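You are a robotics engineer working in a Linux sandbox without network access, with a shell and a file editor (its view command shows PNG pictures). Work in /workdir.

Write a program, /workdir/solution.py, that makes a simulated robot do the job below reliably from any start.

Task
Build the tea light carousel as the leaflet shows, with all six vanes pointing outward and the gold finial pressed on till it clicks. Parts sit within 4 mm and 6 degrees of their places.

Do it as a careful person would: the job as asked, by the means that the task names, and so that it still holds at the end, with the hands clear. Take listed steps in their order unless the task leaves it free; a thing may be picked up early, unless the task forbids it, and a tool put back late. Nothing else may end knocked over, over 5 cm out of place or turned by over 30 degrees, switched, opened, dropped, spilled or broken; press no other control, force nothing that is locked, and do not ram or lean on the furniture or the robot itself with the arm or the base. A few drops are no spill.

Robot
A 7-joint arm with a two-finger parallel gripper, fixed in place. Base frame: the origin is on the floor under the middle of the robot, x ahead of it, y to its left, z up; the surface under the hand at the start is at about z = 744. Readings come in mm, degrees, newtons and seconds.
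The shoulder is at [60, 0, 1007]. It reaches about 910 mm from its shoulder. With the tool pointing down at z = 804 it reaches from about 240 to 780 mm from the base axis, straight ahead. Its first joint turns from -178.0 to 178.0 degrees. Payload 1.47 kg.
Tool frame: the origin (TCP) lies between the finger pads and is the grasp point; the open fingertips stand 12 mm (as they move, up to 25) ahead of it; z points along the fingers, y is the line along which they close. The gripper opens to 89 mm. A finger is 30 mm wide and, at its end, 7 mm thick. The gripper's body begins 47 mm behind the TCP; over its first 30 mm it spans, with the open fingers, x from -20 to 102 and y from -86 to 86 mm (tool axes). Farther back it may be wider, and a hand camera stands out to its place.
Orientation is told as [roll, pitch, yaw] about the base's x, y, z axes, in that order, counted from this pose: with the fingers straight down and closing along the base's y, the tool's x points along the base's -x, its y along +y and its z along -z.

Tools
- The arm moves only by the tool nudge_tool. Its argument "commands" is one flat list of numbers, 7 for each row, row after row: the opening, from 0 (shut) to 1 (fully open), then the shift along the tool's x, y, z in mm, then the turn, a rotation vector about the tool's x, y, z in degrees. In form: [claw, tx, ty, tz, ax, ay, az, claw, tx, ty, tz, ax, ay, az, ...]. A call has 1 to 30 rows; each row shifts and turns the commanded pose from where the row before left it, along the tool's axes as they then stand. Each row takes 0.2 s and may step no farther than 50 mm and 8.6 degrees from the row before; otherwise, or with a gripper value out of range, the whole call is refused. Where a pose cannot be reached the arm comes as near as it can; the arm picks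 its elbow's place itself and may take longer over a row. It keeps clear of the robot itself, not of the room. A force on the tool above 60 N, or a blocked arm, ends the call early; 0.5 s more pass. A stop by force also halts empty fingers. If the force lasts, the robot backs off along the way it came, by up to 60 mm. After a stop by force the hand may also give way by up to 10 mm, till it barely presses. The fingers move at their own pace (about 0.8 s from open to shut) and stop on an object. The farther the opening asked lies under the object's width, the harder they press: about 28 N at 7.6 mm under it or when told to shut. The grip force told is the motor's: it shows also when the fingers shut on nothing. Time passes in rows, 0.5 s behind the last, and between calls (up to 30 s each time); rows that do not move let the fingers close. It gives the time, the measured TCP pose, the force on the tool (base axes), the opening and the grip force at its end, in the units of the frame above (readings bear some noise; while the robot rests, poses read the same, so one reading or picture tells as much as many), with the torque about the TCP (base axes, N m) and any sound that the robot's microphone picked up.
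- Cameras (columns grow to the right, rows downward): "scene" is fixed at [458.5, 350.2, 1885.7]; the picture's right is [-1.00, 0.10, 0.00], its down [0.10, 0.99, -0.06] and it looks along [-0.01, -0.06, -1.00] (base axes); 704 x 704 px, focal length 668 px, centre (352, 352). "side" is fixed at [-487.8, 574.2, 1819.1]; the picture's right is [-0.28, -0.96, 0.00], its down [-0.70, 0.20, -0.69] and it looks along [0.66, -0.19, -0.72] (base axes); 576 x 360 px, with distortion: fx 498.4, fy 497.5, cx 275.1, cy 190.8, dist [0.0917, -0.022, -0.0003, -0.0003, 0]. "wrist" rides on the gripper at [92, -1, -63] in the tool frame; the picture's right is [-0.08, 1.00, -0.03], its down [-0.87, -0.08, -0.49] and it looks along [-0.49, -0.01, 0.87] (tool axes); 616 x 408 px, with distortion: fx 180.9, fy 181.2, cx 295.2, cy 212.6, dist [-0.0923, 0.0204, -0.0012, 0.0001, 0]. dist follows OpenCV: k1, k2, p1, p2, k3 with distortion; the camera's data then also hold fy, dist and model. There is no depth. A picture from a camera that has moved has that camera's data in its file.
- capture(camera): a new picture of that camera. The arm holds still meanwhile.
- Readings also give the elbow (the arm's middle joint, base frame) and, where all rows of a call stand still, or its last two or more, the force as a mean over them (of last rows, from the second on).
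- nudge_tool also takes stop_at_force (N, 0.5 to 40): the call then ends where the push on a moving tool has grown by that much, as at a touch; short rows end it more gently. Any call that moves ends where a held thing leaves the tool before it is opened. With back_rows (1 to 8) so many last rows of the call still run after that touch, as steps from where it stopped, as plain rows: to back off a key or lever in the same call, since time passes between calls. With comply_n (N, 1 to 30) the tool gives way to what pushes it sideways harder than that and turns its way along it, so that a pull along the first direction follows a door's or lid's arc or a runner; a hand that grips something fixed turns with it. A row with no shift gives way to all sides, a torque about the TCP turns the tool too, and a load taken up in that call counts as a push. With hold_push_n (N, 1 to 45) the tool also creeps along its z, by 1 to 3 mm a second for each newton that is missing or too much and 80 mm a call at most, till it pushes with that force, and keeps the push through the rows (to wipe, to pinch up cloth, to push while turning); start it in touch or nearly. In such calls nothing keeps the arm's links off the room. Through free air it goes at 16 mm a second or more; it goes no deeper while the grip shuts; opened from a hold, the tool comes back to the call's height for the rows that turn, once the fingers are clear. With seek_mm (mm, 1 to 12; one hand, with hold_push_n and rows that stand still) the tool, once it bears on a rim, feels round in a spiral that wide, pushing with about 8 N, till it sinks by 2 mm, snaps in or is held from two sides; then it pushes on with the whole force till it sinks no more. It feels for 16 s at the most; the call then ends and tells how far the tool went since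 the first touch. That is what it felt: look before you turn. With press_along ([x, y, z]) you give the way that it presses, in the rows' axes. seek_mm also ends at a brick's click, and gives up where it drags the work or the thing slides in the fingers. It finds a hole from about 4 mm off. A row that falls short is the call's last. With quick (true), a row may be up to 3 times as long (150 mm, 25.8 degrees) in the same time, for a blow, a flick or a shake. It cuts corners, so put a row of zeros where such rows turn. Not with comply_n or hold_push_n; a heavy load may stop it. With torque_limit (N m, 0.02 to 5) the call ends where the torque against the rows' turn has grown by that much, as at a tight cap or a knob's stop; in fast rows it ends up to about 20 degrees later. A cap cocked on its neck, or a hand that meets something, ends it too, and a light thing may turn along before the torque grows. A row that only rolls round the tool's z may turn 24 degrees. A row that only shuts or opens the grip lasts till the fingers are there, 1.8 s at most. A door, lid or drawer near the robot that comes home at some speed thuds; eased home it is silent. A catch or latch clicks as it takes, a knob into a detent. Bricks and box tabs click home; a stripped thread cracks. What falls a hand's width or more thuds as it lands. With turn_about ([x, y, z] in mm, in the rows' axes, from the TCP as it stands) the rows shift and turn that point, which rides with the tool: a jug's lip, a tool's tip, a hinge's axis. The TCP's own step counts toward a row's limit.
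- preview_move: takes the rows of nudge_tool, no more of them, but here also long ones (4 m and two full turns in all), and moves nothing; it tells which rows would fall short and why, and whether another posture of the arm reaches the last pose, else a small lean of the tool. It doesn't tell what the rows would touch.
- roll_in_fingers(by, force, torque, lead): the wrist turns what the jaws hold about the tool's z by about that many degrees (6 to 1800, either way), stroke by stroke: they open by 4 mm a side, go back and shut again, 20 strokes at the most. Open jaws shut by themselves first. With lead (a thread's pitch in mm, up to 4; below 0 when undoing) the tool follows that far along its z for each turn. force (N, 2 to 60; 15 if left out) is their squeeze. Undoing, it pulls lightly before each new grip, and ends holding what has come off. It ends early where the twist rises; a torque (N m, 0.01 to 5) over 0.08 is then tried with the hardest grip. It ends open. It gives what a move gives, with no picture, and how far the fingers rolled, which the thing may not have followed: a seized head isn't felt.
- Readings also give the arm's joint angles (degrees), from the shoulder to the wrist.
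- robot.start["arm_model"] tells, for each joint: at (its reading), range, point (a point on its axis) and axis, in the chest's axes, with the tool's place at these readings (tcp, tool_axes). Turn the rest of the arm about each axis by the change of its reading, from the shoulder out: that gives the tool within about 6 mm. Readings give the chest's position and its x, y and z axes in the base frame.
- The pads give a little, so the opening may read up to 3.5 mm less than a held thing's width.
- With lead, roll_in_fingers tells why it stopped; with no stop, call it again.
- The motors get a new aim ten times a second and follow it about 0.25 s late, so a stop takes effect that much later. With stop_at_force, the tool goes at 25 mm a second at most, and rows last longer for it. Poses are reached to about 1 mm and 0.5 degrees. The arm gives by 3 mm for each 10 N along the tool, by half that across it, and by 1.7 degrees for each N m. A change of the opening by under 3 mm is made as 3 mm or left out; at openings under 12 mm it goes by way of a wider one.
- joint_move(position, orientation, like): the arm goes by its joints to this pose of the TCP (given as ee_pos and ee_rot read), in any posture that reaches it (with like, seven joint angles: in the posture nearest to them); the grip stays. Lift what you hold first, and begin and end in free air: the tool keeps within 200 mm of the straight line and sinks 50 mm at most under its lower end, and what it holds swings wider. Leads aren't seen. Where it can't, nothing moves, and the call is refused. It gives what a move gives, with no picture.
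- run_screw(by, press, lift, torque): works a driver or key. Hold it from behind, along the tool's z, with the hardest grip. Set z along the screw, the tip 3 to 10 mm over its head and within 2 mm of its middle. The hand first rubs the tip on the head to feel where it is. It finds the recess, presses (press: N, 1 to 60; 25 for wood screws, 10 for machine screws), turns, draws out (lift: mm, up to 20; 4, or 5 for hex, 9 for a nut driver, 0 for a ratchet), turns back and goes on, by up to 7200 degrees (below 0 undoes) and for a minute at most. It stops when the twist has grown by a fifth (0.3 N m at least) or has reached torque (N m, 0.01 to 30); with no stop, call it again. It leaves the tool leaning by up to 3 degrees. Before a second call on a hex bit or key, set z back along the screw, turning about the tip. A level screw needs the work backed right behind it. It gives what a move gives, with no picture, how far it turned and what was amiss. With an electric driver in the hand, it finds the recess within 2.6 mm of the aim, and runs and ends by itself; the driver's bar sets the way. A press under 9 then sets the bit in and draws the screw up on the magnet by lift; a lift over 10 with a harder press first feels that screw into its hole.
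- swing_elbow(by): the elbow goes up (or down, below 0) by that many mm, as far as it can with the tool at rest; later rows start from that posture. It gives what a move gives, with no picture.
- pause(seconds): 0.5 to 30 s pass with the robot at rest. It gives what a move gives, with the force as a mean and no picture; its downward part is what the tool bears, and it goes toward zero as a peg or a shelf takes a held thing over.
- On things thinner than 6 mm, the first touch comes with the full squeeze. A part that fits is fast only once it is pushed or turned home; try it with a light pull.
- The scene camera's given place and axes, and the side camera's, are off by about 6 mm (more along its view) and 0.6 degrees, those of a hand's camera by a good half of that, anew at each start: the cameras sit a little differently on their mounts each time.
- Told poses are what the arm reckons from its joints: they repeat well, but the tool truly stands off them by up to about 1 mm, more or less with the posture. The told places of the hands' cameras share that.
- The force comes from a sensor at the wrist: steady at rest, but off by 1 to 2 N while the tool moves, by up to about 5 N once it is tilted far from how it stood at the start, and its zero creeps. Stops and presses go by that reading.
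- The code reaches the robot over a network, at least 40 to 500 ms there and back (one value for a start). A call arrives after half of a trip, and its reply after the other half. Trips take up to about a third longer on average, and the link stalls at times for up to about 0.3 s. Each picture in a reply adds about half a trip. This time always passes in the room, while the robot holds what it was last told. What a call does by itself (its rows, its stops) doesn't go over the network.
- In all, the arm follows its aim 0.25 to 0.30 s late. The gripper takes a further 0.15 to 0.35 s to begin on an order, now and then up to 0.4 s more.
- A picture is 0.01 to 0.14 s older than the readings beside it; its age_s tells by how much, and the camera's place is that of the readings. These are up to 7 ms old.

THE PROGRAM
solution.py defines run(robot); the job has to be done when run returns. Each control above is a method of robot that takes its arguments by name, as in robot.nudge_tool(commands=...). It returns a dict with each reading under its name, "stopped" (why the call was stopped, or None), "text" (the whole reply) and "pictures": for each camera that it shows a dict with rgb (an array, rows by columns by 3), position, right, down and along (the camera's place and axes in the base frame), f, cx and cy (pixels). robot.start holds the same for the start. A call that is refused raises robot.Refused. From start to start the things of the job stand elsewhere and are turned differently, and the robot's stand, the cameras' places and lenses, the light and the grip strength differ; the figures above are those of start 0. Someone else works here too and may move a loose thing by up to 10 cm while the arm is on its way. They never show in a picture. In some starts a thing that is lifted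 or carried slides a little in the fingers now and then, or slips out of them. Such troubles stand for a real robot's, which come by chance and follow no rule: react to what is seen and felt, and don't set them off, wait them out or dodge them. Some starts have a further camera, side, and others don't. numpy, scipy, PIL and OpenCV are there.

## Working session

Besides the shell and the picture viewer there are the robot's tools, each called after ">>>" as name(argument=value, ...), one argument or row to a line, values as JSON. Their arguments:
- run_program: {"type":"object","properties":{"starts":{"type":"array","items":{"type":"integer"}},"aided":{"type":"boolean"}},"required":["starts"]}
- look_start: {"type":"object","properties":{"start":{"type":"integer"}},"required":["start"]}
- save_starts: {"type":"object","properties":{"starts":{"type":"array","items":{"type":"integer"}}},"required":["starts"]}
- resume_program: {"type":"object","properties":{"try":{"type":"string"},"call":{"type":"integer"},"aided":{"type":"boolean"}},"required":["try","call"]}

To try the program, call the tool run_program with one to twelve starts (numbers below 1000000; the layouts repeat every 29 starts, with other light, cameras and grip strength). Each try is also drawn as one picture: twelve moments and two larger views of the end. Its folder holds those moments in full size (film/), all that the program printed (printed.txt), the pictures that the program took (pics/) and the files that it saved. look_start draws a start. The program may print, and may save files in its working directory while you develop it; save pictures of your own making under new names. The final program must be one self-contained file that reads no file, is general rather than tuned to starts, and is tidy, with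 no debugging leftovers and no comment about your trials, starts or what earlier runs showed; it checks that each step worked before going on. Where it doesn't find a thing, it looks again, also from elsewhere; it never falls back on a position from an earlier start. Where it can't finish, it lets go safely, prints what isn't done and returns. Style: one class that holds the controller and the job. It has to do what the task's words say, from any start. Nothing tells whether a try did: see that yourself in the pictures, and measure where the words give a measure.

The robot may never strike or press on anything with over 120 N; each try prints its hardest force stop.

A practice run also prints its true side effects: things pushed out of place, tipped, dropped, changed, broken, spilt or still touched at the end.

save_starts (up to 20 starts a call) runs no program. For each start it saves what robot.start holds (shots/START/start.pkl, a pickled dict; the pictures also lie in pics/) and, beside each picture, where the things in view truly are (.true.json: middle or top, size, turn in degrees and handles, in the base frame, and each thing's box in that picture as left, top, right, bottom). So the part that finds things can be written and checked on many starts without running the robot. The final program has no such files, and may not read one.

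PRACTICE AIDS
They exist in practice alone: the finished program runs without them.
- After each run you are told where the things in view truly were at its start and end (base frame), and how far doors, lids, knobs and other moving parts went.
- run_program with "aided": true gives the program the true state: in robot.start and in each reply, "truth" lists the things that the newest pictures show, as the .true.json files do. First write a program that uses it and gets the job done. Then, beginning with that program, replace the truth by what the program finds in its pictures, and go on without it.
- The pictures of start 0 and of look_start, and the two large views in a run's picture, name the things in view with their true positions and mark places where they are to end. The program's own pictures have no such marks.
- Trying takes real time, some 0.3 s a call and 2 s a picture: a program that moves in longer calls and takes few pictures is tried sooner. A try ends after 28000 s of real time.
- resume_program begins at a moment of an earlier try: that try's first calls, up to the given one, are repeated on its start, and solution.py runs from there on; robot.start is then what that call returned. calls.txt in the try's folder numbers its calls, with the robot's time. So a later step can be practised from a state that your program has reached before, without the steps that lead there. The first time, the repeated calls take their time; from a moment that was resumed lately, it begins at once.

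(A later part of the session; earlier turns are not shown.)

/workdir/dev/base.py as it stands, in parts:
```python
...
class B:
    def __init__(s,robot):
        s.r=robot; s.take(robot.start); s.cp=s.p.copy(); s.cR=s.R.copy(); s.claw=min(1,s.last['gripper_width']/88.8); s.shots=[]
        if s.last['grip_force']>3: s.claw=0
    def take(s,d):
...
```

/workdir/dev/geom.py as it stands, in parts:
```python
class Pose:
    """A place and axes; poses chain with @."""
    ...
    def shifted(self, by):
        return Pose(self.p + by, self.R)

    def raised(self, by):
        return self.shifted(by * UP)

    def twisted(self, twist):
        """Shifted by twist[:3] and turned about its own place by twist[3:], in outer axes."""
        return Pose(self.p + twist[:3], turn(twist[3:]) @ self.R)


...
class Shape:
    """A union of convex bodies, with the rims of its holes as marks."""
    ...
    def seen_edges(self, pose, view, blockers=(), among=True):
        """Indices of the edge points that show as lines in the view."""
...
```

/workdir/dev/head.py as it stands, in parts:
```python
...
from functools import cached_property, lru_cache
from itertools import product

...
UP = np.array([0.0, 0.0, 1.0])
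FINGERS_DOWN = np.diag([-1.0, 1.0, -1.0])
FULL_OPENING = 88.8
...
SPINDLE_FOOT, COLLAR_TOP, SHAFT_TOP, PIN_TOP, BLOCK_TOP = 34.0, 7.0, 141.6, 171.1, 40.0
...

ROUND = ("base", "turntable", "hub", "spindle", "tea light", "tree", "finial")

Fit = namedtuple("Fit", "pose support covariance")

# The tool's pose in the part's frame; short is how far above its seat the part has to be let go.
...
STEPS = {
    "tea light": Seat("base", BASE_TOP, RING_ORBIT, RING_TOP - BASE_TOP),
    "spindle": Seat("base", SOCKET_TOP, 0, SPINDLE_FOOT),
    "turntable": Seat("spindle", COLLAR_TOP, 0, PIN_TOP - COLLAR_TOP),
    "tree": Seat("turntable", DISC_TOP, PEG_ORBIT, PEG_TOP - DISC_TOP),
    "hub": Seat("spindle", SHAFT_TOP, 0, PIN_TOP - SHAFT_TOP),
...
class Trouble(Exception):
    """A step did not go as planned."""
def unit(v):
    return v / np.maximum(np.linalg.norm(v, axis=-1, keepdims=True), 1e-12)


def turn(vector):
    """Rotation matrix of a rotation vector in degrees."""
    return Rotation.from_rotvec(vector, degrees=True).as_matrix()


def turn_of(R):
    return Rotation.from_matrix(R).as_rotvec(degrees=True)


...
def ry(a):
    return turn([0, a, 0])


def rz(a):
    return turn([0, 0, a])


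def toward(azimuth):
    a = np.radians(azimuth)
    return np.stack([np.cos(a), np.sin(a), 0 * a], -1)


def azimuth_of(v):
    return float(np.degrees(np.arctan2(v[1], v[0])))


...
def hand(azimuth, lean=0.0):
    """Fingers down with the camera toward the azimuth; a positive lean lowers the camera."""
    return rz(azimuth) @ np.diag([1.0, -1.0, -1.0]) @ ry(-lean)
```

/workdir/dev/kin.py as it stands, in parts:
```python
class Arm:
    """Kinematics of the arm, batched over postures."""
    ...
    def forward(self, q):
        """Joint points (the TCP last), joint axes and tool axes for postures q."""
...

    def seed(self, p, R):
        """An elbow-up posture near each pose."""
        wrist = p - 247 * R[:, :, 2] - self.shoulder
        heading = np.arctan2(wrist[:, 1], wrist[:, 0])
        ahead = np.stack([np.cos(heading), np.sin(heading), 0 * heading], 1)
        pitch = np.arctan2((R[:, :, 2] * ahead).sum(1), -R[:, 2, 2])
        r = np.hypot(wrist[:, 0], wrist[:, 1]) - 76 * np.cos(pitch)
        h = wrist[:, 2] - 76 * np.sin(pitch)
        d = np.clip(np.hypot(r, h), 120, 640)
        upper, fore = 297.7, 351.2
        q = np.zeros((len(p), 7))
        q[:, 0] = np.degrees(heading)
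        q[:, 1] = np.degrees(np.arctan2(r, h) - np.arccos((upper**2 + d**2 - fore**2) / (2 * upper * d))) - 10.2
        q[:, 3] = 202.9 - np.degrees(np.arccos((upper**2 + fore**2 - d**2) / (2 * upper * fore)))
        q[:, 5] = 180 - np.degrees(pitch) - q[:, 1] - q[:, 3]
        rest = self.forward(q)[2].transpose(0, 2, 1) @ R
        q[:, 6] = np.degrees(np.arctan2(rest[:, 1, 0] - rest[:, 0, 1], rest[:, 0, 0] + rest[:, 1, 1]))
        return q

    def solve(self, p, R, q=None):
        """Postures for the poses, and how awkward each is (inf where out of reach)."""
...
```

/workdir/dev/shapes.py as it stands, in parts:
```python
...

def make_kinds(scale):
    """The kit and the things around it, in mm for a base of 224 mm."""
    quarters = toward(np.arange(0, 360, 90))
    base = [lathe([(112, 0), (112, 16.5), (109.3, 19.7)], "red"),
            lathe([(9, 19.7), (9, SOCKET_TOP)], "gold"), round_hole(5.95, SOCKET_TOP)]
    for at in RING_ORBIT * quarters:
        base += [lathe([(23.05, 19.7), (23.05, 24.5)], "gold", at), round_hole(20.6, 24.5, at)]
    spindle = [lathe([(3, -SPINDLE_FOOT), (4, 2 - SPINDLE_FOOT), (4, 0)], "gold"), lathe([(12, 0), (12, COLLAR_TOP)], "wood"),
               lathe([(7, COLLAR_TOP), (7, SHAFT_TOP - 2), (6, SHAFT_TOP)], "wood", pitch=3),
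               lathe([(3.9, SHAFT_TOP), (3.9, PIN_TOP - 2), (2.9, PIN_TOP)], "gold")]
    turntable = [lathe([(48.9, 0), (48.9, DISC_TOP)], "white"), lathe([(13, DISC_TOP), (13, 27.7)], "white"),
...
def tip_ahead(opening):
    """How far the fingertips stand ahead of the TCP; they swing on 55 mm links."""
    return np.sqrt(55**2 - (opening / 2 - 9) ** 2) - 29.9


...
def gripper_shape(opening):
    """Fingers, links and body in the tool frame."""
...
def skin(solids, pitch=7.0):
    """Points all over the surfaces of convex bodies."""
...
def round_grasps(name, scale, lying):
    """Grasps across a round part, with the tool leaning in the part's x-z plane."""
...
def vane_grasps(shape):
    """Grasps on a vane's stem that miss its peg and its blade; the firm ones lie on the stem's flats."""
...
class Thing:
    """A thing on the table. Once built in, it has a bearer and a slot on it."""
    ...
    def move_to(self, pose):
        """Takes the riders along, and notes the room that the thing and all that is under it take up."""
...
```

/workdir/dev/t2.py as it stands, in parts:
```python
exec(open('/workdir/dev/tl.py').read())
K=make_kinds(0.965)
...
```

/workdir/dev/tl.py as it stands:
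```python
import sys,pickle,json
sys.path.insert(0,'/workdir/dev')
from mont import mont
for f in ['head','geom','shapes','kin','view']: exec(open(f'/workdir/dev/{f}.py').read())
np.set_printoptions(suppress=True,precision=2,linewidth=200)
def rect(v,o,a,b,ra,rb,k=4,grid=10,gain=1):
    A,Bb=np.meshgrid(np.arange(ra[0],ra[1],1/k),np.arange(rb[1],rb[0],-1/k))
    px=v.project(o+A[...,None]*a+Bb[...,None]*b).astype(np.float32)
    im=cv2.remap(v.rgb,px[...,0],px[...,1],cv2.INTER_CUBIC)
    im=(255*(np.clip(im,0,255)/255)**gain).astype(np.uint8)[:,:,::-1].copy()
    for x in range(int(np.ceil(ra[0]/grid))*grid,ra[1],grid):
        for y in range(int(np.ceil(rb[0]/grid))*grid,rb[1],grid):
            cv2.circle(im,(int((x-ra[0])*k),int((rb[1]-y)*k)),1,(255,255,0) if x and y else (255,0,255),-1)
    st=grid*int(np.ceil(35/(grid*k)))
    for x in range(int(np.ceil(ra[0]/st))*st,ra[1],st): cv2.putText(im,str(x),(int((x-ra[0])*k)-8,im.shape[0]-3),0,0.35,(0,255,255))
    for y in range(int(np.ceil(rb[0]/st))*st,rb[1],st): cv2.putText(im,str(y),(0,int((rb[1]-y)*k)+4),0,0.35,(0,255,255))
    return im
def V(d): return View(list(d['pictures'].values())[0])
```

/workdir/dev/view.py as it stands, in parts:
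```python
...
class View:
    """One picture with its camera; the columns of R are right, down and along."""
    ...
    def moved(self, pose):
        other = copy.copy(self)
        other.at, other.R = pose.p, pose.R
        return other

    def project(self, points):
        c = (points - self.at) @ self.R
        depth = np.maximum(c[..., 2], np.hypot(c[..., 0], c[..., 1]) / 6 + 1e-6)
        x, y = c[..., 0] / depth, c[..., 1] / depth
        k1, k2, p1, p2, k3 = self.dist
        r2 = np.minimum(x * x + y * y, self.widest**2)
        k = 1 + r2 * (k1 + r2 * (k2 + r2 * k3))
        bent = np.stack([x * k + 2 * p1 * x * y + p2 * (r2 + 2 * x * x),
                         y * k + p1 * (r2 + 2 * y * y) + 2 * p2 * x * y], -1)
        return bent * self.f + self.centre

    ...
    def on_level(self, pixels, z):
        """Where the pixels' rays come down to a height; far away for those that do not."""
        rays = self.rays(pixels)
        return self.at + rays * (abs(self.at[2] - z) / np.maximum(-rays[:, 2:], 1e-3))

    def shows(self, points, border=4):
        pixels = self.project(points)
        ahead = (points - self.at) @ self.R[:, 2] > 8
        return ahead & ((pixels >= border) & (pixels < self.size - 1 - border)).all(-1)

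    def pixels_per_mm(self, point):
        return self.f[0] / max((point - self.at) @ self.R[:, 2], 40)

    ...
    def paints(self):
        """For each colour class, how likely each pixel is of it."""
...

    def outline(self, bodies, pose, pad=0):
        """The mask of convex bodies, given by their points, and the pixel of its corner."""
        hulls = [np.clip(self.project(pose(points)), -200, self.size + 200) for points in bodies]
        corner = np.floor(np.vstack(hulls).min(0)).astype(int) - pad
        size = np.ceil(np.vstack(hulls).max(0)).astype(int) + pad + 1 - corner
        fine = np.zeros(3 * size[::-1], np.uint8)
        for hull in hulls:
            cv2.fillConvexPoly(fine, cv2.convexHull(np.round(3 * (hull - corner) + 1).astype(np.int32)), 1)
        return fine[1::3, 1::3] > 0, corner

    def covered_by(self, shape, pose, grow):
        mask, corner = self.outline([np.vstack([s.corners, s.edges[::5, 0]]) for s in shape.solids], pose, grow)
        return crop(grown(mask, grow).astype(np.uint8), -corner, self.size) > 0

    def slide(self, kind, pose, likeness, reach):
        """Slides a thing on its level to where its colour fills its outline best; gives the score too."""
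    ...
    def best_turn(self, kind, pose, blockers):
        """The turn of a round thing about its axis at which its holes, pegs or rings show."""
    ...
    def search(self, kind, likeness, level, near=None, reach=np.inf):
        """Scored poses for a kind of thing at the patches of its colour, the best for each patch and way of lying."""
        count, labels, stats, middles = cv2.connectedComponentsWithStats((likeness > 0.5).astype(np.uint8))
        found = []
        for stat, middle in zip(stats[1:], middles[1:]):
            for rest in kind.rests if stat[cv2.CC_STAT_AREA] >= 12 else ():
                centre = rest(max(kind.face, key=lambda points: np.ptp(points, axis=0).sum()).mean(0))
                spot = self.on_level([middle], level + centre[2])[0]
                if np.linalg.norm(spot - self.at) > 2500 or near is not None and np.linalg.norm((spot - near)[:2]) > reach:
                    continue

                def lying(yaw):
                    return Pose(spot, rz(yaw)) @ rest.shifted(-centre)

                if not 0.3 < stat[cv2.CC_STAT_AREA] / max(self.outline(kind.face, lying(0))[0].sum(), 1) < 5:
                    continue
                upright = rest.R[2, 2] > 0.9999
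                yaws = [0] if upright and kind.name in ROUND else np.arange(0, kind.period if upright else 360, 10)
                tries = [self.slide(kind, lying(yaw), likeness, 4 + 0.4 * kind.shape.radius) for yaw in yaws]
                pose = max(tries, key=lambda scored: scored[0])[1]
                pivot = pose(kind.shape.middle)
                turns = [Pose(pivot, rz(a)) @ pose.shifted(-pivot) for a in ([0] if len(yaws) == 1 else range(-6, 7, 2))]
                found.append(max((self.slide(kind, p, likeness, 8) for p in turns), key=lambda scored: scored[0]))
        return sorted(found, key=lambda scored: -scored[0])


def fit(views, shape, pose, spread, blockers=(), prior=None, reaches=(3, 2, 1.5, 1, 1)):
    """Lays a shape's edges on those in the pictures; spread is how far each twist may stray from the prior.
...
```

```bash
cd /workdir; head -14 runs/005_start0/printed.txt
```

```text
jm 3.7 [-0.1 -0.5  0. ] [-0.15 -0.16 -0.1 ] [0.08] [24.  1.  0. 93.  0. 85.  4.] [ 8. -0. -8.  0. -0. -0.  0.] None
[0 0 0 0 0 0] {} -> [-0.25 -0.2  -0.  ] [ 0.   0.1 -0.1] tot [-0.51  0.24  0.  ] [-0.2  0.2  0. ] 4.7 [0.0, -0.1, 0.0] None
[0 0 0 0 0 0] {} -> [-0.  -0.   0.1] [ 0.  -0.1 -0. ] tot [-0.51  0.24  0.1 ] [-0.2  0.1  0. ] 5.6 [0.1, -0.1, 0.1] None
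[0.5 0.  0.  0.  0.  0. ] {} -> [ 0.73  0.05 -0.2 ] [-0.   0.1  0. ] tot [ 0.21  0.29 -0.1 ] [-0.2  0.2  0. ] 6.5 [0.2, 0.1, 0.0] None
[0.5 0.  0.  0.  0.  0. ] {} -> [ 0.68 -0.71  0.2 ] [ 0.  -0.1 -0. ] tot [ 0.9  -0.42  0.1 ] [-0.2  0.1  0. ] 7.5 [-0.1, 0.0, 0.0] None
[0.3 0.3 0.  0.  0.  0. ] {} -> [ 0.06  0.13 -0.1 ] [0. 0. 0.] tot [ 0.96 -0.29  0.  ] [-0.2  0.1  0. ] 8.4 [0.0, -0.3, 0.1] None
[-0.3 -0.3  0.   0.   0.   0. ] {} -> [0. 0. 0.] [0. 0. 0.] tot [ 0.96 -0.29  0.  ] [-0.2  0.1  0. ] 9.3 [0.1, 0.1, 0.0] None
[-1  0  0  0  0  0] {} -> [-1.41  0.66 -0.2 ] [-0.   0.1  0. ] tot [-0.45  0.37 -0.2 ] [-0.2  0.2  0. ] 10.3 [0.1, 0.0, 0.1] None
[0.  0.  0.  0.3 0.  0. ] {} -> [0.02 0.22 0.5 ] [ 0.7 -0.3  0. ] tot [-0.43  0.59  0.3 ] [ 0.5 -0.1  0. ] 11.2 [0.2, -0.1, -0.2] None
[ 0.   0.   0.  -0.3  0.   0. ] {} -> [-0.02 -0.54 -0.4 ] [-0.7  0.3 -0. ] tot [-0.44  0.05 -0.1 ] [-0.2  0.2  0. ] 12.1 [0.0, -0.1, 0.3] None
[135   0   0   0   0   0] {} -> [135.85  -0.47   1.87] [-0.  -0.2 -0. ] tot [135.41  -0.41   1.3 ] [-0.2  0.  -0. ] 13.6 [0.3, 0.1, -0.1] None
[0 0 0 0 0 0] {} -> [-0.29  0.22 -1.  ] [0.1 0.1 0. ] tot [135.12  -0.2    0.3 ] [-0.1  0.1  0. ] 14.6 [0.2, -0.1, 0.2] None
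[0 0 0 0 0 0] {} -> [0. 0. 0.] [0. 0. 0.] tot [135.12  -0.2    0.3 ] [-0.1  0.1  0. ] 15.5 [0.1, -0.1, 0.3] None
[-135    0    0    0    0    0] {} -> [-135.9     0.02   -0.64] [-0.1  0.2  0. ] tot [-0.79 -0.18 -0.1 ] [-0.2  0.3  0. ] 17.0 [0.1, 0.3, 0.6] None
```

```bash
cd /workdir; export OMP_NUM_THREADS=1; python3 - <<'E'
v=open('dev/view.py').read()
v=v.replace('''                upright = rest.R[2, 2] > 0.9999
                yaws = [0] if upright and kind.name in ROUND else np.arange(0, kind.period if upright else 360, 10)
''','''                yaws = kind.yaws(rest, spot)
''')
v=v.replace('''    def project(self, points):''','''    @property
    def pose(self):
        return Pose(self.at, self.R)

    def within(self, frame):
        """The same picture with everything told in another frame."""
        other = self.moved(frame.inv() @ self.pose)
        other.robot = [(shape, frame.inv() @ pose) for shape, pose in self.robot]
        return other

    def project(self, points):''',1)
v=v.replace('''    def outline(self''','''    def table_mask(self):
        felt = cv2.morphologyEx((self.paints["table"] > 0.5).astype(np.uint8), cv2.MORPH_OPEN, np.ones((9, 9)))
        _, labels, stats, _ = cv2.connectedComponentsWithStats(felt)
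        areas, mask = stats[1:, cv2.CC_STAT_AREA], np.zeros_like(felt)
        if len(areas):
            large = np.isin(labels, 1 + np.flatnonzero(areas > 0.1 * areas.max()))
            cv2.fillConvexPoly(mask, cv2.convexHull(cv2.findNonZero(large.astype(np.uint8))), 1)
        return mask > 0

    def balls_mask(self, centres, radii):
        mask = np.zeros(self.size[::-1], np.uint8)
        for centre, radius in zip(centres, radii):
            cv2.circle(mask, self.project(centre).astype(int).tolist(), int(radius * self.pixels_per_mm(centre)), 1, -1)
        return mask > 0

    def outline(self''',1)
open('dev/view.py','w').write(v)
s=open('dev/shapes.py').read()
s=s.replace('''

def make_kinds''','''
    def yaws(self, rest, spot):
        """The turns that are worth trying for one that lies at a spot."""
        if self.name == "leaflet":
            return azimuth_of(spot) + np.arange(-70, 71, 10)
        if rest.R[2, 2] < 0.9999:
            return np.arange(0, 360, 10)
        return [0] if self.name in ROUND else np.arange(0, self.period, 10)


def make_kinds''',1)
open('dev/shapes.py','w').write(s)
k=open('dev/kin.py').read()
k=k.replace('''    def seed(self''','''    def balls(self, q):
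        """Centres and radii of balls that cover the arm from the shoulder to the flange."""
        points, axes, R = (each[0] for each in self.forward(q))
        elbow, wrist = points[3], points[5]
        forearm = wrist + axes[4] * ((elbow - wrist) @ axes[4])
        stretches = [(self.shoulder, elbow, 5, 90), (forearm, wrist, 8, 68), (wrist, wrist, 1, 78),
                     (points[7] - 175 * R[:, 2], points[7] - 265 * R[:, 2], 4, 52)]
        return (np.vstack([np.linspace(a, b, n) for a, b, n, _ in stretches]),
                np.concatenate([np.full(n, radius) for _, _, n, radius in stretches]))

    def seed(self''',1)
open('dev/kin.py','w').write(k)
E
cat > dev/job1.py <<'E'
def above(pose, height):
    """A tool pose drawn back as nearly upward as its pads can slide off a thing."""
    return pose.shifted(height * unit(UP - pose.R[2, 1] * pose.R[:, 1]))


def apart(a, b):
    """Distance and angle between two poses."""
    return np.linalg.norm(a.p - b.p), np.linalg.norm(turn_of(a.R.T @ b.R))


def between(a, b, shift, angle=8.0):
    """Poses on the straight way from a to b, at most so far apart; the last one is b."""
    distance, swing = np.linalg.norm(b.p - a.p), turn_of(a.R.T @ b.R)
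    count = int(np.ceil(max(1, distance / shift, np.linalg.norm(swing) / angle)))
    return [Pose(a.p + (b.p - a.p) * k / count, a.R @ turn(swing * k / count)) for k in range(1, count + 1)]


class Carousel:
    """The controller and the job."""

    def __init__(self, robot):
        self.robot, self.arm = robot, Arm(robot.start)
        self.note(robot.start)
        self.aim, self.opening = self.tool, FULL_OPENING
        self.camera = self.tool.inv() @ View(robot.start["pictures"]["wrist"]).pose
        self.mounts = {"wrist": Pose(), "scene": Pose()}
        self.scale, self.level = 0.97, 744.0
        self.kinds = make_kinds(self.scale)
        self.things, self.table = [], None
        self.held = self.in_hand = self.grasp = None

    # ---- Moving ----

    def note(self, reply):
        R = Rotation.from_euler("xyz", reply["ee_rot"], degrees=True).as_matrix() @ FINGERS_DOWN
        self.reply, self.tool = reply, Pose(reply["ee_pos"], R)
        self.joints, self.width = np.array(reply["joint angles"], float), reply["gripper_width"]

    def follow(self, path, **options):
        """Takes the tool through poses, a row for each. Tells whether it got to the last."""
        for first in range(0, len(path), 30):
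            rows = []
            for pose in path[first:first + 30]:
                step = self.aim.inv() @ pose
                rows += [np.clip(self.opening / FULL_OPENING, 0, 1), *step.p, *turn_of(step.R)]
                self.aim = pose
            self.note(self.robot.nudge_tool(commands=[float(v) for v in rows], **options))
            distance, angle = apart(self.aim, self.tool)
            if self.reply["stopped"] or distance > 6 or angle > 3:
                self.aim = self.tool
                return False
        return True

    def rest(self, rows=2):
        self.follow([self.aim] * rows)

    def glide(self, *waypoints, pace=45.0):
        """Moves through free air and comes to rest."""
        path = [self.aim]
        for waypoint in waypoints:
            path += between(path[-1], waypoint, pace)
        arrived = self.follow(path[1:] + path[-1:] * 2)
        self.check_hold()
        if not arrived:
            raise Trouble(f"the arm did not get through ({self.reply['stopped'] or 'out of reach'})")
        self.aim = self.aim.twisted(0.4 * np.r_[self.tool.p - self.aim.p, turn_of(self.tool.R @ self.aim.R.T)])

    def feel(self, *legs, force=4.0):
        """Moves along (pose, mm per row) legs until the tool touches. Tells whether the way was free."""
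        path = [self.aim]
        for pose, pace in legs:
            path += between(path[-1], pose, pace)
        free = self.follow(path[1:], stop_at_force=force)
        self.check_hold()
        return free

    def set_fingers(self, opening):
        self.opening = opening
        self.rest(1)

    def check_hold(self):
        if self.held and (self.reply["grip_force"] < 4 or self.width < min(self.grasp.width - 6, 0.5 * self.grasp.width)):
            lost, self.held = self.held, None
            self.things.remove(lost)
            raise Trouble(f"the {lost.name} left the fingers")

    def travel(self, goal):
        """Goes up, across at the lowest height that is clear, and down to the goal."""
        ends = [self.aim, goal]
        postures, awkward = self.arm.solve(goal.p, goal.R)
        if not np.isfinite(awkward[0]):
            raise Trouble("a pose is out of reach")
        postures = np.array([self.joints, postures[0]])
        opening = max(self.width, self.opening)
        needed = [min(self.gaps(end, q, opening, laden=True).min(), 12) - 1.5 for end, q in zip(ends, postures)]
        for height in (0, 130, 190, 250, 310, 370, 440, 510):
            tops = [end.raised(max(0, self.level + height - end.p[2])) for end in ends]
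            high = self.arm.solve([top.p for top in tops], [top.R for top in tops], postures)[0]
            legs = [self.rise(ends[0], postures[0], high[0]), self.sweep(*high), self.rise(goal, postures[1], high[1])[::-1]]
            if all(self.gaps(pose, q, opening, laden=True).min() >= least
                   for leg, least in ((legs[1], 22), (legs[0], needed[0]), (legs[2], needed[1])) for pose, q in leg):
                return self.glide(*[pose for pose, _ in legs[1][::2]], goal)
        raise Trouble("no clear way was found")

    def sweep(self, start, end):
        """An odd number of tool poses and postures while all joints turn evenly."""
        tips = self.arm.forward(np.linspace(start, end, 9))
        shift = np.linalg.norm(np.diff(tips[0][:, -1], axis=0), axis=1).max()
        angle = np.linalg.norm(turn_of(tips[2][1:] @ tips[2][:-1].transpose(0, 2, 1)), axis=1).max()
        postures = np.linspace(start, end, 2 * int(8 * max(shift / 42, angle / 7.5)) + 3)
        points, _, axes = self.arm.forward(postures)
        return [(Pose(p, R), q) for p, R, q in zip(points[:, -1], axes, postures)]

    def rise(self, pose, posture, top_posture):
        points, _, axes = self.arm.forward(top_posture)
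        poses = [pose] + between(pose, Pose(points[0, -1], axes[0]), 25)
        return list(zip(poses, np.linspace(posture, top_posture, len(poses))))

    # ---- Room ----

    def all(self, name):
        return [thing for thing in self.things if thing.name == name]

    def loose(self, name):
        return [thing for thing in self.all(name) if thing.bearer is None]

    def the(self, name):
        if not self.all(name):
            raise Trouble(f"the {name} was not found")
        return self.all(name)[0]

    @lru_cache(maxsize=None)
    def hand_points(self, opening):
        """Points on the gripper and its camera, each with a margin."""
        housing = self.camera([0, 0, -15])
        surface = skin(gripper_shape(opening).solids)
        bracket = np.linspace([30, 0, -125], housing, 9)
        margins = np.clip((tip_ahead(opening) - 20 - surface[:, 2]) / 15, 0, 2.5)
        return np.vstack([surface, bracket, housing]), np.r_[margins, np.full(9, 11), 25]

    def gaps(self, tool, posture, opening, ignore=None, laden=False):
        """How near the robot comes to the table and to each thing, up to 25 mm."""
        points, margins = self.hand_points(round(opening))
        centres, radii = self.arm.balls(posture)
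        points, margins = np.vstack([tool(points), centres]), np.r_[margins, radii]
        if laden and self.held:
            load = (tool @ self.in_hand)(self.held.kind.shape.edges[::5, 0])
            points, margins = np.vstack([points, load]), np.r_[margins, np.zeros(len(load))]
        heights = points[:, 2] - margins - self.level
        points, margins = points[heights < 290], margins[heights < 290]
        return np.array([min(heights.min(), 25)] + [thing.distance(points, margins, 25) for thing in self.things
                                                    if thing is not ignore and thing is not self.held])

    def choose(self, options, ignore=None, lift=65.0, least=1.0):
        """The cost and index of the best of some (tool pose, opening, cost) options, by posture and free room."""
        count = len(options)
        poses = [pose for pose, _, _ in options]
        poses += [above(pose, lift) for pose in poses]
        postures, awkward = self.arm.solve([pose.p for pose in poses], [pose.R for pose in poses])
        bounds = np.maximum(awkward[:count], awkward[count:]) + [cost for _, _, cost in options]
        best = np.inf, None
        for index in np.argsort(bounds):
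            if bounds[index] >= best[0]:
                break
            gaps = self.gaps(poses[index], postures[index], options[index][1], ignore)
            if gaps.min() >= least and lift:
                gaps = np.minimum(gaps, self.gaps(poses[count + index], postures[count + index], options[index][1], ignore))
            if gaps.min() >= least:
                best = min(best, (bounds[index] + (8 / gaps - 8 / 25).sum(), index), key=lambda scored: scored[0])
        return best
E
cat > dev/job2.py <<'E'

    # ---- Seeing ----

    def look(self, camera="wrist"):
        view = View(self.robot.capture(camera=camera)["pictures"][camera])
        if camera == "wrist":
            self.tool = view.pose @ self.camera.inv()
        view = view.moved(view.pose @ self.mounts[camera])
        view.robot = [(gripper_shape(round(self.width)), self.tool)]
        return view

    def blockers(self, thing, tool=None):
        """What may hide a thing."""
        near = [(other.kind.shape, other.pose) for other in self.things
                if other is not thing and other is not self.held
                and np.linalg.norm(other.middle - thing.middle) < other.kind.shape.radius + thing.kind.shape.radius + 120]
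        return near

    def hidden_by_robot(self, view, posture):
        points, _, axes = self.arm.forward(posture)
        centres, radii = self.arm.balls(posture)
        gripper = Pose(points[0, -1], axes[0])([[0, 0, -50], self.camera.p])
        return view.balls_mask(np.vstack([centres, gripper]), np.r_[radii + 15, 95, 45])

    def parking_places(self):
        """Folded poses to either side, first the one that hides less of the table from the scene camera."""
        view = View(self.robot.start["pictures"]["scene"])
        table = view.table_mask()
        ahead = azimuth_of(view.on_level([np.argwhere(table).mean(0)[::-1]], self.level)[0] - self.arm.shoulder)
        places = []
        for azimuth in np.clip([ahead - 80, ahead + 80], -95, 95):
            pose = Pose(self.arm.shoulder + 260 * toward(azimuth) + 90 * UP, hand(azimuth))
            posture = self.arm.solve(pose.p, pose.R)[0][0]
            places.append(((table & self.hidden_by_robot(view, posture)).sum(), pose))
        return [pose for _, pose in sorted(places, key=lambda scored: scored[0])]

    def viewpoint(self, point, distance, azimuth, lean):
        """A clear pose, near the one asked for, from which the wrist camera looks at a point."""
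        options = []
        for turned, leaned, farther in product((0, -20, 20, -45, 45), (0, -12, 12), (0, 40, 90, 150)):
            R = hand(azimuth + turned, lean + leaned)
            pose = Pose(point - R @ self.camera([0, 0, distance + farther]), R)
            options.append((pose, self.opening, abs(turned) / 30 + abs(leaned) / 15 + farther / 50))
        index = self.choose(options, lift=0, least=25)[1]
        return None if index is None else options[index][0]

    def overviews(self):
        """Pictures of the table, each with the mask of what the robot hides, from one place after another."""
        for pose in self.parking_places():
            self.travel(pose)
            view = self.look("scene")
            rim = cv2.convexHull(cv2.findNonZero(view.table_mask().astype(np.uint8)))[:, 0]
            self.table = view.on_level(rim, self.level)[:, :2].astype(np.float32)
            yield view, self.hidden_by_robot(view, self.joints)
        for azimuth, radius in product(range(-100, 101, 40), (380, 640)):
            point = (self.arm.shoulder + radius * toward(azimuth)) * [1, 1, 0] + self.level * UP
            pose = self.viewpoint(point, 380, azimuth, -25) if self.inside_table(point) > -50 else None
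            if pose:
                self.travel(pose)
                view = self.look()
                yield view, view.covered_by(*view.robot[0], 3)

    def inside_table(self, point):
        return cv2.pointPolygonTest(self.table, (float(point[0]), float(point[1])), True)

    def survey(self, wanted=None):
        """Finds all loose things afresh."""
        found = [thing for thing in self.things if thing.bearer or thing is self.held or thing.name == "base"]
        for count, (view, hidden) in enumerate(self.overviews()):
            if count == 0 and self.all("base"):
                self.track_base(view)
            self.read_table(view, hidden, found)
            self.things = found
            if all(len(self.all(name)) == self.kinds[name].count for name in wanted or self.kinds):
                break

    def track_base(self, view):
        base = self.the("base")
        score, pose = view.slide(base.kind, base.pose, view.paints["red"], 130)
        if score > 0.3 and apart(pose, base.pose)[0] > 8:
            base.move_to(view.best_turn(base.kind, pose, ()))
            base.seen_close = False

    def read_table(self, view, hidden, found):
        """Adds the things that a picture shows to those found."""
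        free, table = ~hidden, view.table_mask()
        for thing in found:
            if thing.name != "rack":
                free &= ~view.covered_by(thing.kind.shape, thing.pose, 2)
        for kind in self.kinds.values():
            missing, searching = kind.count - sum(thing.name == kind.name for thing in found), True
            while missing and searching:
                searching = False
                paint = view.paints[kind.paint] * (True if kind.name in ("leaflet", "spindle") else table)
                for pose in self.candidates(view, kind, paint * free, found):
                    enough = 0.2 if kind.name == "spindle" and pose.R[2, 2] > 0.9 else 0.45
                    if missing and view.slide(kind, pose, paint * free, 3)[0] > enough:
                        reaches = (5, 4, 3, 2, 1.5) if kind.name == "leaflet" else (2, 1.5, 1)
                        pose = fit([view], kind.shape, pose, [3, 3, 0.01, 0.01, 0.01, 3], reaches=reaches).pose
                        found.append(Thing(kind, pose))
                        if kind.name not in ("rack", "block"):
                            free &= ~view.covered_by(kind.shape, pose, 2)
                        missing, searching = missing - 1, True

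    def candidates(self, view, kind, likeness, found):
        """Likely poses for a kind of thing, the best first."""
        scored = []
        for score, pose in view.search(kind, likeness, self.level):
            if kind.name == "vane" and pose.R[2, 2] > 0.99:
                score += 0.15 if self.over_rack(pose, found) else -1
            if score > 0.4 and not (kind.name == "spindle" and pose.R[2, 2] > 0.9):
                scored.append((score, pose))
        if kind.name == "spindle":
            scored += [(2, thing.pose @ kind.rests[0]) for thing in found if thing.name == "block"]
        return [pose for _, pose in sorted(scored, key=lambda each: -each[0])]

    @staticmethod
    def over_rack(pose, things):
        return any((np.abs(thing.pose.inv()(pose.p)[:2]) < [150, 14]).all() for thing in things if thing.name == "rack")

    def sight_base(self, view, guess):
        """The base's pose from one picture alone."""
        kind = self.kinds["base"]
        ray = guess.p - view.at
        tries = [view.slide(kind, guess.shifted(ray * share), view.paints["red"], 40) for share in np.arange(-0.1, 0.11, 0.02)]
        pose = max(tries, key=lambda scored: scored[0])[1]
        blockers = self.blockers(self.the("base"))
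        pose = fit([view], Shape(kind.shape.solids[:1]), pose, [9, 9, 9, 1, 1, 0.01], blockers, reaches=(4, 3, 2, 1.5)).pose
        return fit([view], kind.shape, view.best_turn(kind, pose, blockers), [9, 9, 9, 3, 3, 3], blockers,
                   reaches=(2, 1.5, 1, 1, 1))

    def calibrate(self):
        """Looks at the base from all round, for the wrist camera's mount, the kit's size and the table's height."""
        base, sights = self.the("base"), []
        outward = azimuth_of(base.pose.p - self.arm.shoulder)
        for turned, lean, distance in ((-135, 20, 220), (-75, -10, 330), (-25, 20, 210), (0, -25, 240), (50, 0, 360),
                                       (90, 25, 220), (140, -5, 230)):
            pose = self.viewpoint(base.middle, distance, outward + turned, lean)
            if pose:
                self.travel(pose)
                view = self.look()
                sight = self.sight_base(view, base.pose)
                if sight.support > 0.4:
                    sights.append((view.pose @ self.mounts["wrist"].inv(), view.pose, sight))
        if len(sights) < 4:
            raise Trouble("the base was not seen well enough")
        first = sights[0][2].pose

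        def unpack(x):
            return Pose(x[:3], turn(x[3:6])), Pose(first.p + x[6:9], rz(azimuth_of(first.R[:, 0]) + x[9])), 1 + x[10] / 100

        def misses(x):
            mount, pose, growth = unpack(x)
            out = [x[:6] / [4, 4, 5, 0.4, 0.4, 0.4]]
            for told, used, sight in sights:
                seen = (told @ mount).inv() @ pose
                expected = used @ Pose(seen.p / growth, seen.R)
                quarters = np.round(azimuth_of((expected.R.T @ sight.pose.R)[:, 0]) / 90)
                twist = np.r_[expected.p - sight.pose.p, turn_of(expected.R @ rz(90 * quarters) @ sight.pose.R.T)]
                spread = sight.covariance + np.diag([0.35, 0.35, 0.35, 0.08, 0.08, 0.08]) ** 2
                out.append(np.linalg.solve(np.linalg.cholesky(spread), twist))
            return np.concatenate(out)

        result = least_squares(misses, least_squares(misses, np.zeros(11)).x, loss="cauchy", f_scale=2.5)
        if (np.abs(result.fun[6:]).reshape(-1, 6).max(1) < 5).sum() < 4:
            raise Trouble("the sights of the base do not agree")
        self.mounts["wrist"], pose, growth = unpack(result.x)
        self.scale *= growth
        self.kinds = make_kinds(self.scale)
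        for thing in self.things:
            thing.kind = self.kinds[thing.name]
            if thing is not base:
                thing.move_to(thing.pose.shifted(pose.p - base.pose.p))
        base.move_to(pose)
        base.seen_close, self.level = True, pose.p[2]
        self.travel(self.parking_places()[0])
        view = self.look("scene")
        seen = view.slide(base.kind, pose, view.paints["red"], 40)[1]
        seen = fit([view], base.kind.shape, seen, [20, 20, 20, 0.01, 0.01, 1], self.blockers(base)).pose
        self.mounts["scene"] = self.mounts["scene"] @ view.pose.inv() @ pose @ seen.inv() @ view.pose

    def recognise(self, thing, view, reach=30):
        """Finds a loose thing in a close picture, near where it was seen. Tells whether it is there."""
        kind, blockers = thing.kind, self.blockers(thing)
        groups = [[thing.pose]]
        if thing.name == "vane" or thing.pose.R[2, 2] < 0.9 and thing.name in ROUND:
            heading = azimuth_of(thing.pose.R[:, 0 if thing.name == "vane" else 2])
            rests = [rest for rest in kind.rests if rest.R[2, 2] < 0.99 or thing.name == "vane" and self.over_rack(thing.pose, self.things)]
            groups = [[Pose([*thing.middle[:2], self.level], rz(heading + turned)) @ rest.shifted(-rest(kind.shape.middle) * [1, 1, 0])
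                       for turned in range(-12, 13, 3)] for rest in rests]
        likeness = np.where(view.covered_by(*view.robot[0], 1), np.float32(0.3), view.paints[kind.paint])
        best = 0.0, None
        for group in groups:
            score, pose = max((view.slide(kind, pose, likeness, reach) for pose in group), key=lambda scored: scored[0])
            if score > 0.3:
                if thing.name in ROUND and kind.period:
                    pose = view.best_turn(kind, fit([view], kind.shape, pose, SLIDING, blockers).pose, blockers)
                result = fit([view], kind.shape, pose, SLIDING, blockers)
                best = max(best, (result.support + 0.3 * score, result.pose), key=lambda scored: scored[0])
        if best[0] > 0.45:
            thing.move_to(best[1])
            thing.seen_close = True
        return best[0] > 0.45

    def recognise_neighbours(self, thing, view):
        for other in self.things:
            near = np.linalg.norm(other.middle - thing.middle) < other.kind.shape.radius + 110
            if near and not other.seen_close and other.name != "leaflet" and view.shows(other.pose(other.kind.shape.corners)).mean() > 0.7:
                self.recognise(other, view, reach=12)

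    def measure_in_hand(self, view):
        """Updates how the held part sits in the fingers. Tells whether it has slid."""
        view, shape = view.within(self.tool), self.held.kind.shape
        steady = fit([view], shape, self.in_hand, [0.4, 1, 0.4, 1, 0.7, 1])
        starts = [Pose([0, 0, slid], ry(tipped)) @ self.in_hand for slid in (0, 2.5, 5) for tipped in (-6, 0, 6)]
        free = max((fit([view], shape, start, [4, 2, 4, 4, 6, 4], reaches=(4, 3, 2, 1.5, 1, 1)) for start in starts),
                   key=lambda result: result.support)
        slid = free.support > steady.support + 0.1
        self.in_hand = (free if slid else steady).pose
        if max(free.support, steady.support) < 0.25:
            raise Trouble(f"the {self.held.name} sits badly in the fingers")
        return slid

    def measure_bearer(self, bearer, views):
        """Updates the pose of a built-in part that takes the next one."""
        kind, blockers, pose = bearer.kind, self.blockers(bearer), bearer.pose
        if kind.period and len(views) == 1:
            pose = views[0].best_turn(kind, fit(views, kind.shape, pose, [2, 2, 1, 0.1, 0.1, 0.1], blockers).pose, blockers)
        tilt = 0.05 if bearer.name == "base" else 0.6
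        result = fit(views, kind.shape, pose, [2, 2, 0.7, tilt, tilt, 3 if kind.period else 0.01], blockers)
        if result.support < 0.25:
            raise Trouble(f"the {bearer.name} is not where it was")
        bearer.move_to(result.pose)
E
cat > dev/job3.py <<'E'

    # ---- Planning ----

    @cached_property
    def grasps_of_vanes(self):
        return vane_grasps(self.kinds["vane"].shape)

    def grasps(self, name, pose):
        return self.grasps_of_vanes if name == "vane" else round_grasps(name, self.scale, pose.R[2, 2] < 0.7)

    def seat_pose(self, name, slot):
        seat = STEPS[name]
        turned = Pose(R=rz(360 * slot / self.kinds[name].count))
        return self.the(seat.bearer).pose @ turned @ Pose(self.scale * np.array([seat.orbit, 0, seat.height]))

    def free_slots(self, name):
        return sorted(set(range(self.kinds[name].count)) - {thing.slot for thing in self.all(name)})

    @staticmethod
    def spins(name, grasp):
        """The grasp, turned about the part's axis in all the ways that come to the same."""
        return [grasp._replace(pose=Pose(R=rz(a)) @ grasp.pose) for a in range(0, 360, 15 if name in ROUND else 360)]

    def plan_placing(self, name, grasp):
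        """The cost, slot and tool pose of the best way to seat a part held by that grasp."""
        ways = [(slot, self.seat_pose(name, slot).raised(grasp.short) @ spun.pose)
                for slot in self.free_slots(name) for spun in self.spins(name, grasp)]
        cost, index = self.choose([(pose, grasp.width + RELEASE, 0) for _, pose in ways],
                                  lift=STEPS[name].depth * self.scale + 50)
        return (cost, *ways[index]) if index is not None else (cost, None, None)

    def plan_picking(self, thing, for_seating=True):
        """The cost and the grasp of the best way to pick a thing up, so that it can also be seated if asked."""
        grasps = [grasp for grasp in self.grasps(thing.name, thing.pose) if grasp.firm or not for_seating]
        ways = [(number, spun) for number, grasp in enumerate(grasps) for spun in self.spins(thing.name, grasp)]
        poses = [thing.pose @ grasp.pose for _, grasp in ways]
        costs = [grasp.cost + apart(pose, self.tool)[1] / 300 for pose, (_, grasp) in zip(poses, ways)]

        @lru_cache(maxsize=None)
        def placing(number):
            return self.plan_placing(thing.name, grasps[number])[0] if for_seating else 0

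        cost, index = self.choose([(pose, grasp.opening, cost) for pose, (_, grasp), cost in zip(poses, ways, costs)],
                                  thing, further=lambda index: placing(ways[index][0]))
        return cost, None if index is None else ways[index][1]

    # ---- Handling ----

    def pick(self, thing):
        """Picks a thing up. Tells whether the grasp is one with which it can be seated."""
        views, grasp, direct = [], None, True
        for _ in range(3):
            for direct in (True, False):
                grasp = self.plan_picking(thing, direct)[1]
                if grasp:
                    break
            else:
                raise Trouble(f"the {thing.name} cannot be reached")
            over = above(thing.pose @ grasp.pose, 65)
            distance, angle = apart(over, self.tool)
            self.opening = grasp.opening
            if views and distance < 20 and angle < 8:
                break
            self.travel(over)
            views.append(self.look())
            if not self.recognise(thing, views[-1]):
                raise Trouble(f"the {thing.name} is not where it was seen")
            self.recognise_neighbours(thing, views[-1])
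        self.glide(above(thing.pose @ grasp.pose, 65), above(thing.pose @ grasp.pose, 16), pace=20)
        tilt = 2.5 if thing.name == "vane" else 0.7 if thing.name == "spindle" else 0.1
        result = fit([views[-1], self.look()], thing.kind.shape, thing.pose, [2, 2, 0.8, tilt, tilt, 2], self.blockers(thing))
        if result.support < 0.25:
            raise Trouble(f"the {thing.name} is not where it was seen")
        thing.move_to(result.pose)
        pose = thing.pose @ grasp.pose
        if not self.feel((above(pose, 12), 4), (above(pose, 4), 4), (pose, 1.5)):
            if apart(pose, self.tool)[0] > 3.5:
                raise Trouble(f"the fingers met something on their way to the {thing.name}")
            self.glide(above(self.tool, 1))
        self.set_fingers(grasp.width - 3 if thing.name == "tea light" else 0)
        if not -7 < self.width - grasp.width < 3.5 or self.reply["grip_force"] < 4:
            self.set_fingers(grasp.opening)
            raise Trouble(f"the fingers missed the {thing.name}")
        self.held, self.grasp, self.in_hand = thing, grasp, self.tool.inv() @ thing.pose
        out = self.aim.shifted((SPINDLE_FOOT + 3) * thing.pose.R[:, 2]) if thing.name == "spindle" else self.aim.raised(16)
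        self.follow(between(self.aim, out, 4))
        self.glide(self.aim.raised(35), pace=15)
        return direct

    def carrying(self, target, like):
        """The tool pose that brings the held part to a target; a round part stays turned as in the pose like."""
        if self.held.name in ROUND:
            R = target.R.T @ like.R @ self.in_hand.R
            target = target @ Pose(R=rz(azimuth_of([R[0, 0] + R[1, 1], R[1, 0] - R[0, 1]])))
        return target @ self.in_hand.inv()

    def place(self):
        """Seats the held part and checks that it sits there."""
        thing, seat = self.held, STEPS[self.held.name]
        bearer, depth = self.the(seat.bearer), seat.depth * self.scale
        self.measure_in_hand(self.look())
        _, slot, planned = self.plan_placing(thing.name, self.grasp._replace(pose=self.in_hand.inv(), short=self.grasp.short + 1))
        if planned is None:
            raise Trouble(f"there is no room to seat the {thing.name} as it is held")

        def over(height):
            return self.carrying(self.seat_pose(thing.name, slot) @ Pose(height * UP), planned)

        views = []
        self.travel(over(depth + 50))
        for height in (50, 22, 5):
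            if views:
                self.glide(over(depth + height), pace=15)
            views.append(self.look())
            self.measure_in_hand(views[-1])
            views[-1].robot.append((thing.kind.shape, self.tool @ self.in_hand))
            self.measure_bearer(bearer, views)
        end = self.grasp.short or -1
        legs = [(over(depth + 3), 1.5), (over(max(depth - 5, end)), 1.2)]
        if depth > 15:
            legs.append((over(end + 5), 5))
        self.feel(*legs, (over(end), 1.5))
        left = (self.tool.p - over(0).p)[2]
        self.report("inserted", left, depth)
        if left > max(self.grasp.short + 2, depth - 5):
            raise Trouble(f"the {thing.name} did not go in")
        self.held = None
        thing.move_to(self.tool @ self.in_hand)
        self.set_fingers(self.grasp.width + RELEASE)
        self.glide(above(self.aim, depth + 50), pace=20)
        result = fit([self.look()], thing.kind.shape, over(0) @ self.in_hand, [1, 1, 3, 1, 1, 3], self.blockers(thing))
        self.report("seated", result.support, self.seat_pose(thing.name, slot).inv()(result.pose.p), result.pose.R[:2, 2] * 57)
        thing.move_to(result.pose)
        thing.bearer, thing.slot = bearer, slot
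        bearer.riders.append(thing)

    def build_in(self, name):
        thing = min(self.loose(name), key=lambda each: np.linalg.norm(each.middle - self.arm.shoulder))
        if not self.pick(thing):
            raise Trouble("relay")
        self.place()

    def prepare(self):
        self.survey(("leaflet", "base", "block", "spindle"))
        self.calibrate()
        self.survey()
E
python3 - <<'E'
j=open('/workdir/dev/job1.py').read()
j=j.replace("def choose(self, options, ignore=None, lift=65.0, least=1.0):","def choose(self, options, ignore=None, lift=65.0, least=1.0, further=None):")
a=j.index("        best = np.inf, None\n        for index in np.argsort(bounds)")
j=j[:a]+'''        keep, scored = 40 if further else 1, []
        for index in np.argsort(bounds):
            if not np.isfinite(bounds[index]) or len(scored) >= keep and bounds[index] >= scored[keep - 1][0]:
                break
            gaps = self.gaps(poses[index], postures[index], options[index][1], ignore)
            if gaps.min() >= least and lift:
                gaps = np.minimum(gaps, self.gaps(poses[count + index], postures[count + index], options[index][1], ignore))
            if gaps.min() >= least:
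                scored = sorted(scored + [(bounds[index] + (8 / gaps - 8 / 25).sum(), index)])
        if further:
            totals = ((cost + further(index), index) for cost, index in scored)
            scored = sorted(islice((total for total in totals if np.isfinite(total[0])), 25))
        return scored[0] if scored else (np.inf, None)
'''
open('/workdir/dev/job1.py','w').write(j)
h=open('/workdir/dev/head.py').read().replace("from itertools import product","from itertools import islice, product").replace('''
Fit = namedtuple''','''
# How far a thing that slides on the table may stray in x, y, z (mm) and about them (degrees).
SLIDING = (5, 5, 0.7, 0.05, 0.05, 5)

# By how much the fingers open to let go of a part.
RELEASE = 6.0

Fit = namedtuple''',1)
open('/workdir/dev/head.py','w').write(h)
t=open('/workdir/dev/tl.py').read().replace("for f in ['head','geom','shapes','kin','view']: exec(open(f'/workdir/dev/{f}.py').read())","import mk\nopen('/tmp/prod.py','w').write(mk.prod());exec(compile(mk.prod(),'/tmp/prod.py','exec'))")
open('/workdir/dev/tl.py','w').write(t)
E
cat > dev/mk.py <<'E'
import sys
def rd(f): return open(f'/workdir/dev/{f}.py').read().rstrip('\n')+'\n'
def prod(): return '\n\n'.join(rd(f) for f in ['head','geom','shapes','kin','view','job1'])+rd('job2')+rd('job3')
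if __name__=='__main__':
    extra='' if sys.argv[1:]==['final'] else '\n\n'+rd('dbg')+'\n'+'\n'.join(sys.argv[1:])+'\n'
    open('/workdir/solution.py','w').write(prod()+extra)
E
cat > dev/t3.py <<'E'
exec(open('/workdir/dev/tl.py').read())
import time
class R: pass
ims=[];W={}
for i in range(20):
    t0=time.time()
    r=R();r.start=pickle.load(open(f'shots/{i}/start.pkl','rb'));j=Carousel(r);v=View(r.start['pictures']['scene'])
    hid=j.hidden_by_robot(v,j.joints);found=[];j.read_table(v,hid,found);j.things=found
    im=v.rgb[:,:,::-1].astype(np.uint8).copy();im[hid]//=2
    pk=j.parking_places()[0];h2=j.hidden_by_robot(v,j.arm.solve(pk.p,pk.R)[0][0]);im[h2,0]=160
    for t in found:
        k=t.kind
        for q in v.project(t.pose(k.shape.edges[k.shape.seen_edges(t.pose,v),0])): im[int(round(q[1])),int(round(q[0]))]=(255,255,0)
    print(i,'%.1fs'%(time.time()-t0),{k.name:k.count-len(j.all(k.name)) for k in j.kinds.values() if k.count!=len(j.all(k.name))},[(t.name,round(t.pose.R[2,2],2)) for t in found if t.pose.R[2,2]<0.7 and t.name!='finial' or t.name=='finial' and t.pose.R[2,2]>0.5])
    ims.append(im);W[i]=[(t.name,t.pose.p,t.pose.R) for t in found]
pickle.dump((ims,W),open('/tmp/t3.pkl','wb'))
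E
python3 dev/t3.py
```

```text
0 2.1s {'tea light': 1} [('vane', np.float64(-0.86)), ('vane', np.float64(-0.86))]
1 2.0s {'tea light': 1, 'tree': 1} [('vane', np.float64(-0.86))]
2 1.2s {'base': 1, 'rack': 1, 'hub': 1, 'vane': 6} []
3 1.8s {} []
4 1.8s {'rack': 1, 'turntable': 1, 'vane': 2, 'tea light': 1} [('vane', np.float64(-0.86)), ('vane', np.float64(-0.86))]
5 1.5s {'rack': 1, 'turntable': 1, 'vane': 2} [('vane', np.float64(-0.86)), ('vane', np.float64(-0.86))]
6 2.2s {'base': 1, 'turntable': 1, 'tea light': 1} [('vane', np.float64(-0.86)), ('vane', np.float64(-0.86))]
7 1.5s {'base': 1, 'rack': 1, 'turntable': 1, 'hub': 1, 'vane': 3, 'tree': 1, 'finial': 1} [('spindle', np.float64(-0.04)), ('vane', np.float64(-0.86)), ('vane', np.float64(-0.86))]
8 1.9s {'turntable': 1, 'vane': 1} []
9 1.9s {'hub': 1, 'vane': 1} [('vane', np.float64(-0.86))]
10 1.6s {'rack': 1, 'turntable': 1, 'hub': 1, 'vane': 1, 'tea light': 1} [('vane', np.float64(-0.86)), ('vane', np.float64(-0.86))]
11 1.5s {'base': 1, 'rack': 1, 'turntable': 1, 'hub': 1, 'spindle': 1, 'vane': 2} [('finial', np.float64(1.0))]
12 1.5s {'base': 1, 'rack': 1, 'vane': 4} []
13 1.7s {'base': 1, 'turntable': 1, 'vane': 3, 'tea light': 1} [('rack', np.float64(0.0))]
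14 1.7s {'vane': 2} []
15 1.9s {'hub': 1, 'tea light': 3, 'tree': 2} [('vane', np.float64(-0.86))]
16 1.9s {'base': 1, 'block': 1, 'vane': 1, 'tea light': 2, 'tree': 2} [('spindle', np.float64(-0.04))]
17 1.9s {'base': 1, 'turntable': 1, 'vane': 1, 'tea light': 1, 'finial': 1} [('vane', np.float64(-0.86))]
18 1.9s {'turntable': 1} [('vane', np.float64(-0.86)), ('vane', np.float64(-0.86))]
19 1.4s {'base': 1, 'block': 1, 'turntable': 1, 'hub': 1, 'vane': 4, 'tree': 2} [('spindle', np.float64(-0.04)), ('vane', np.float64(-0.86))]
```

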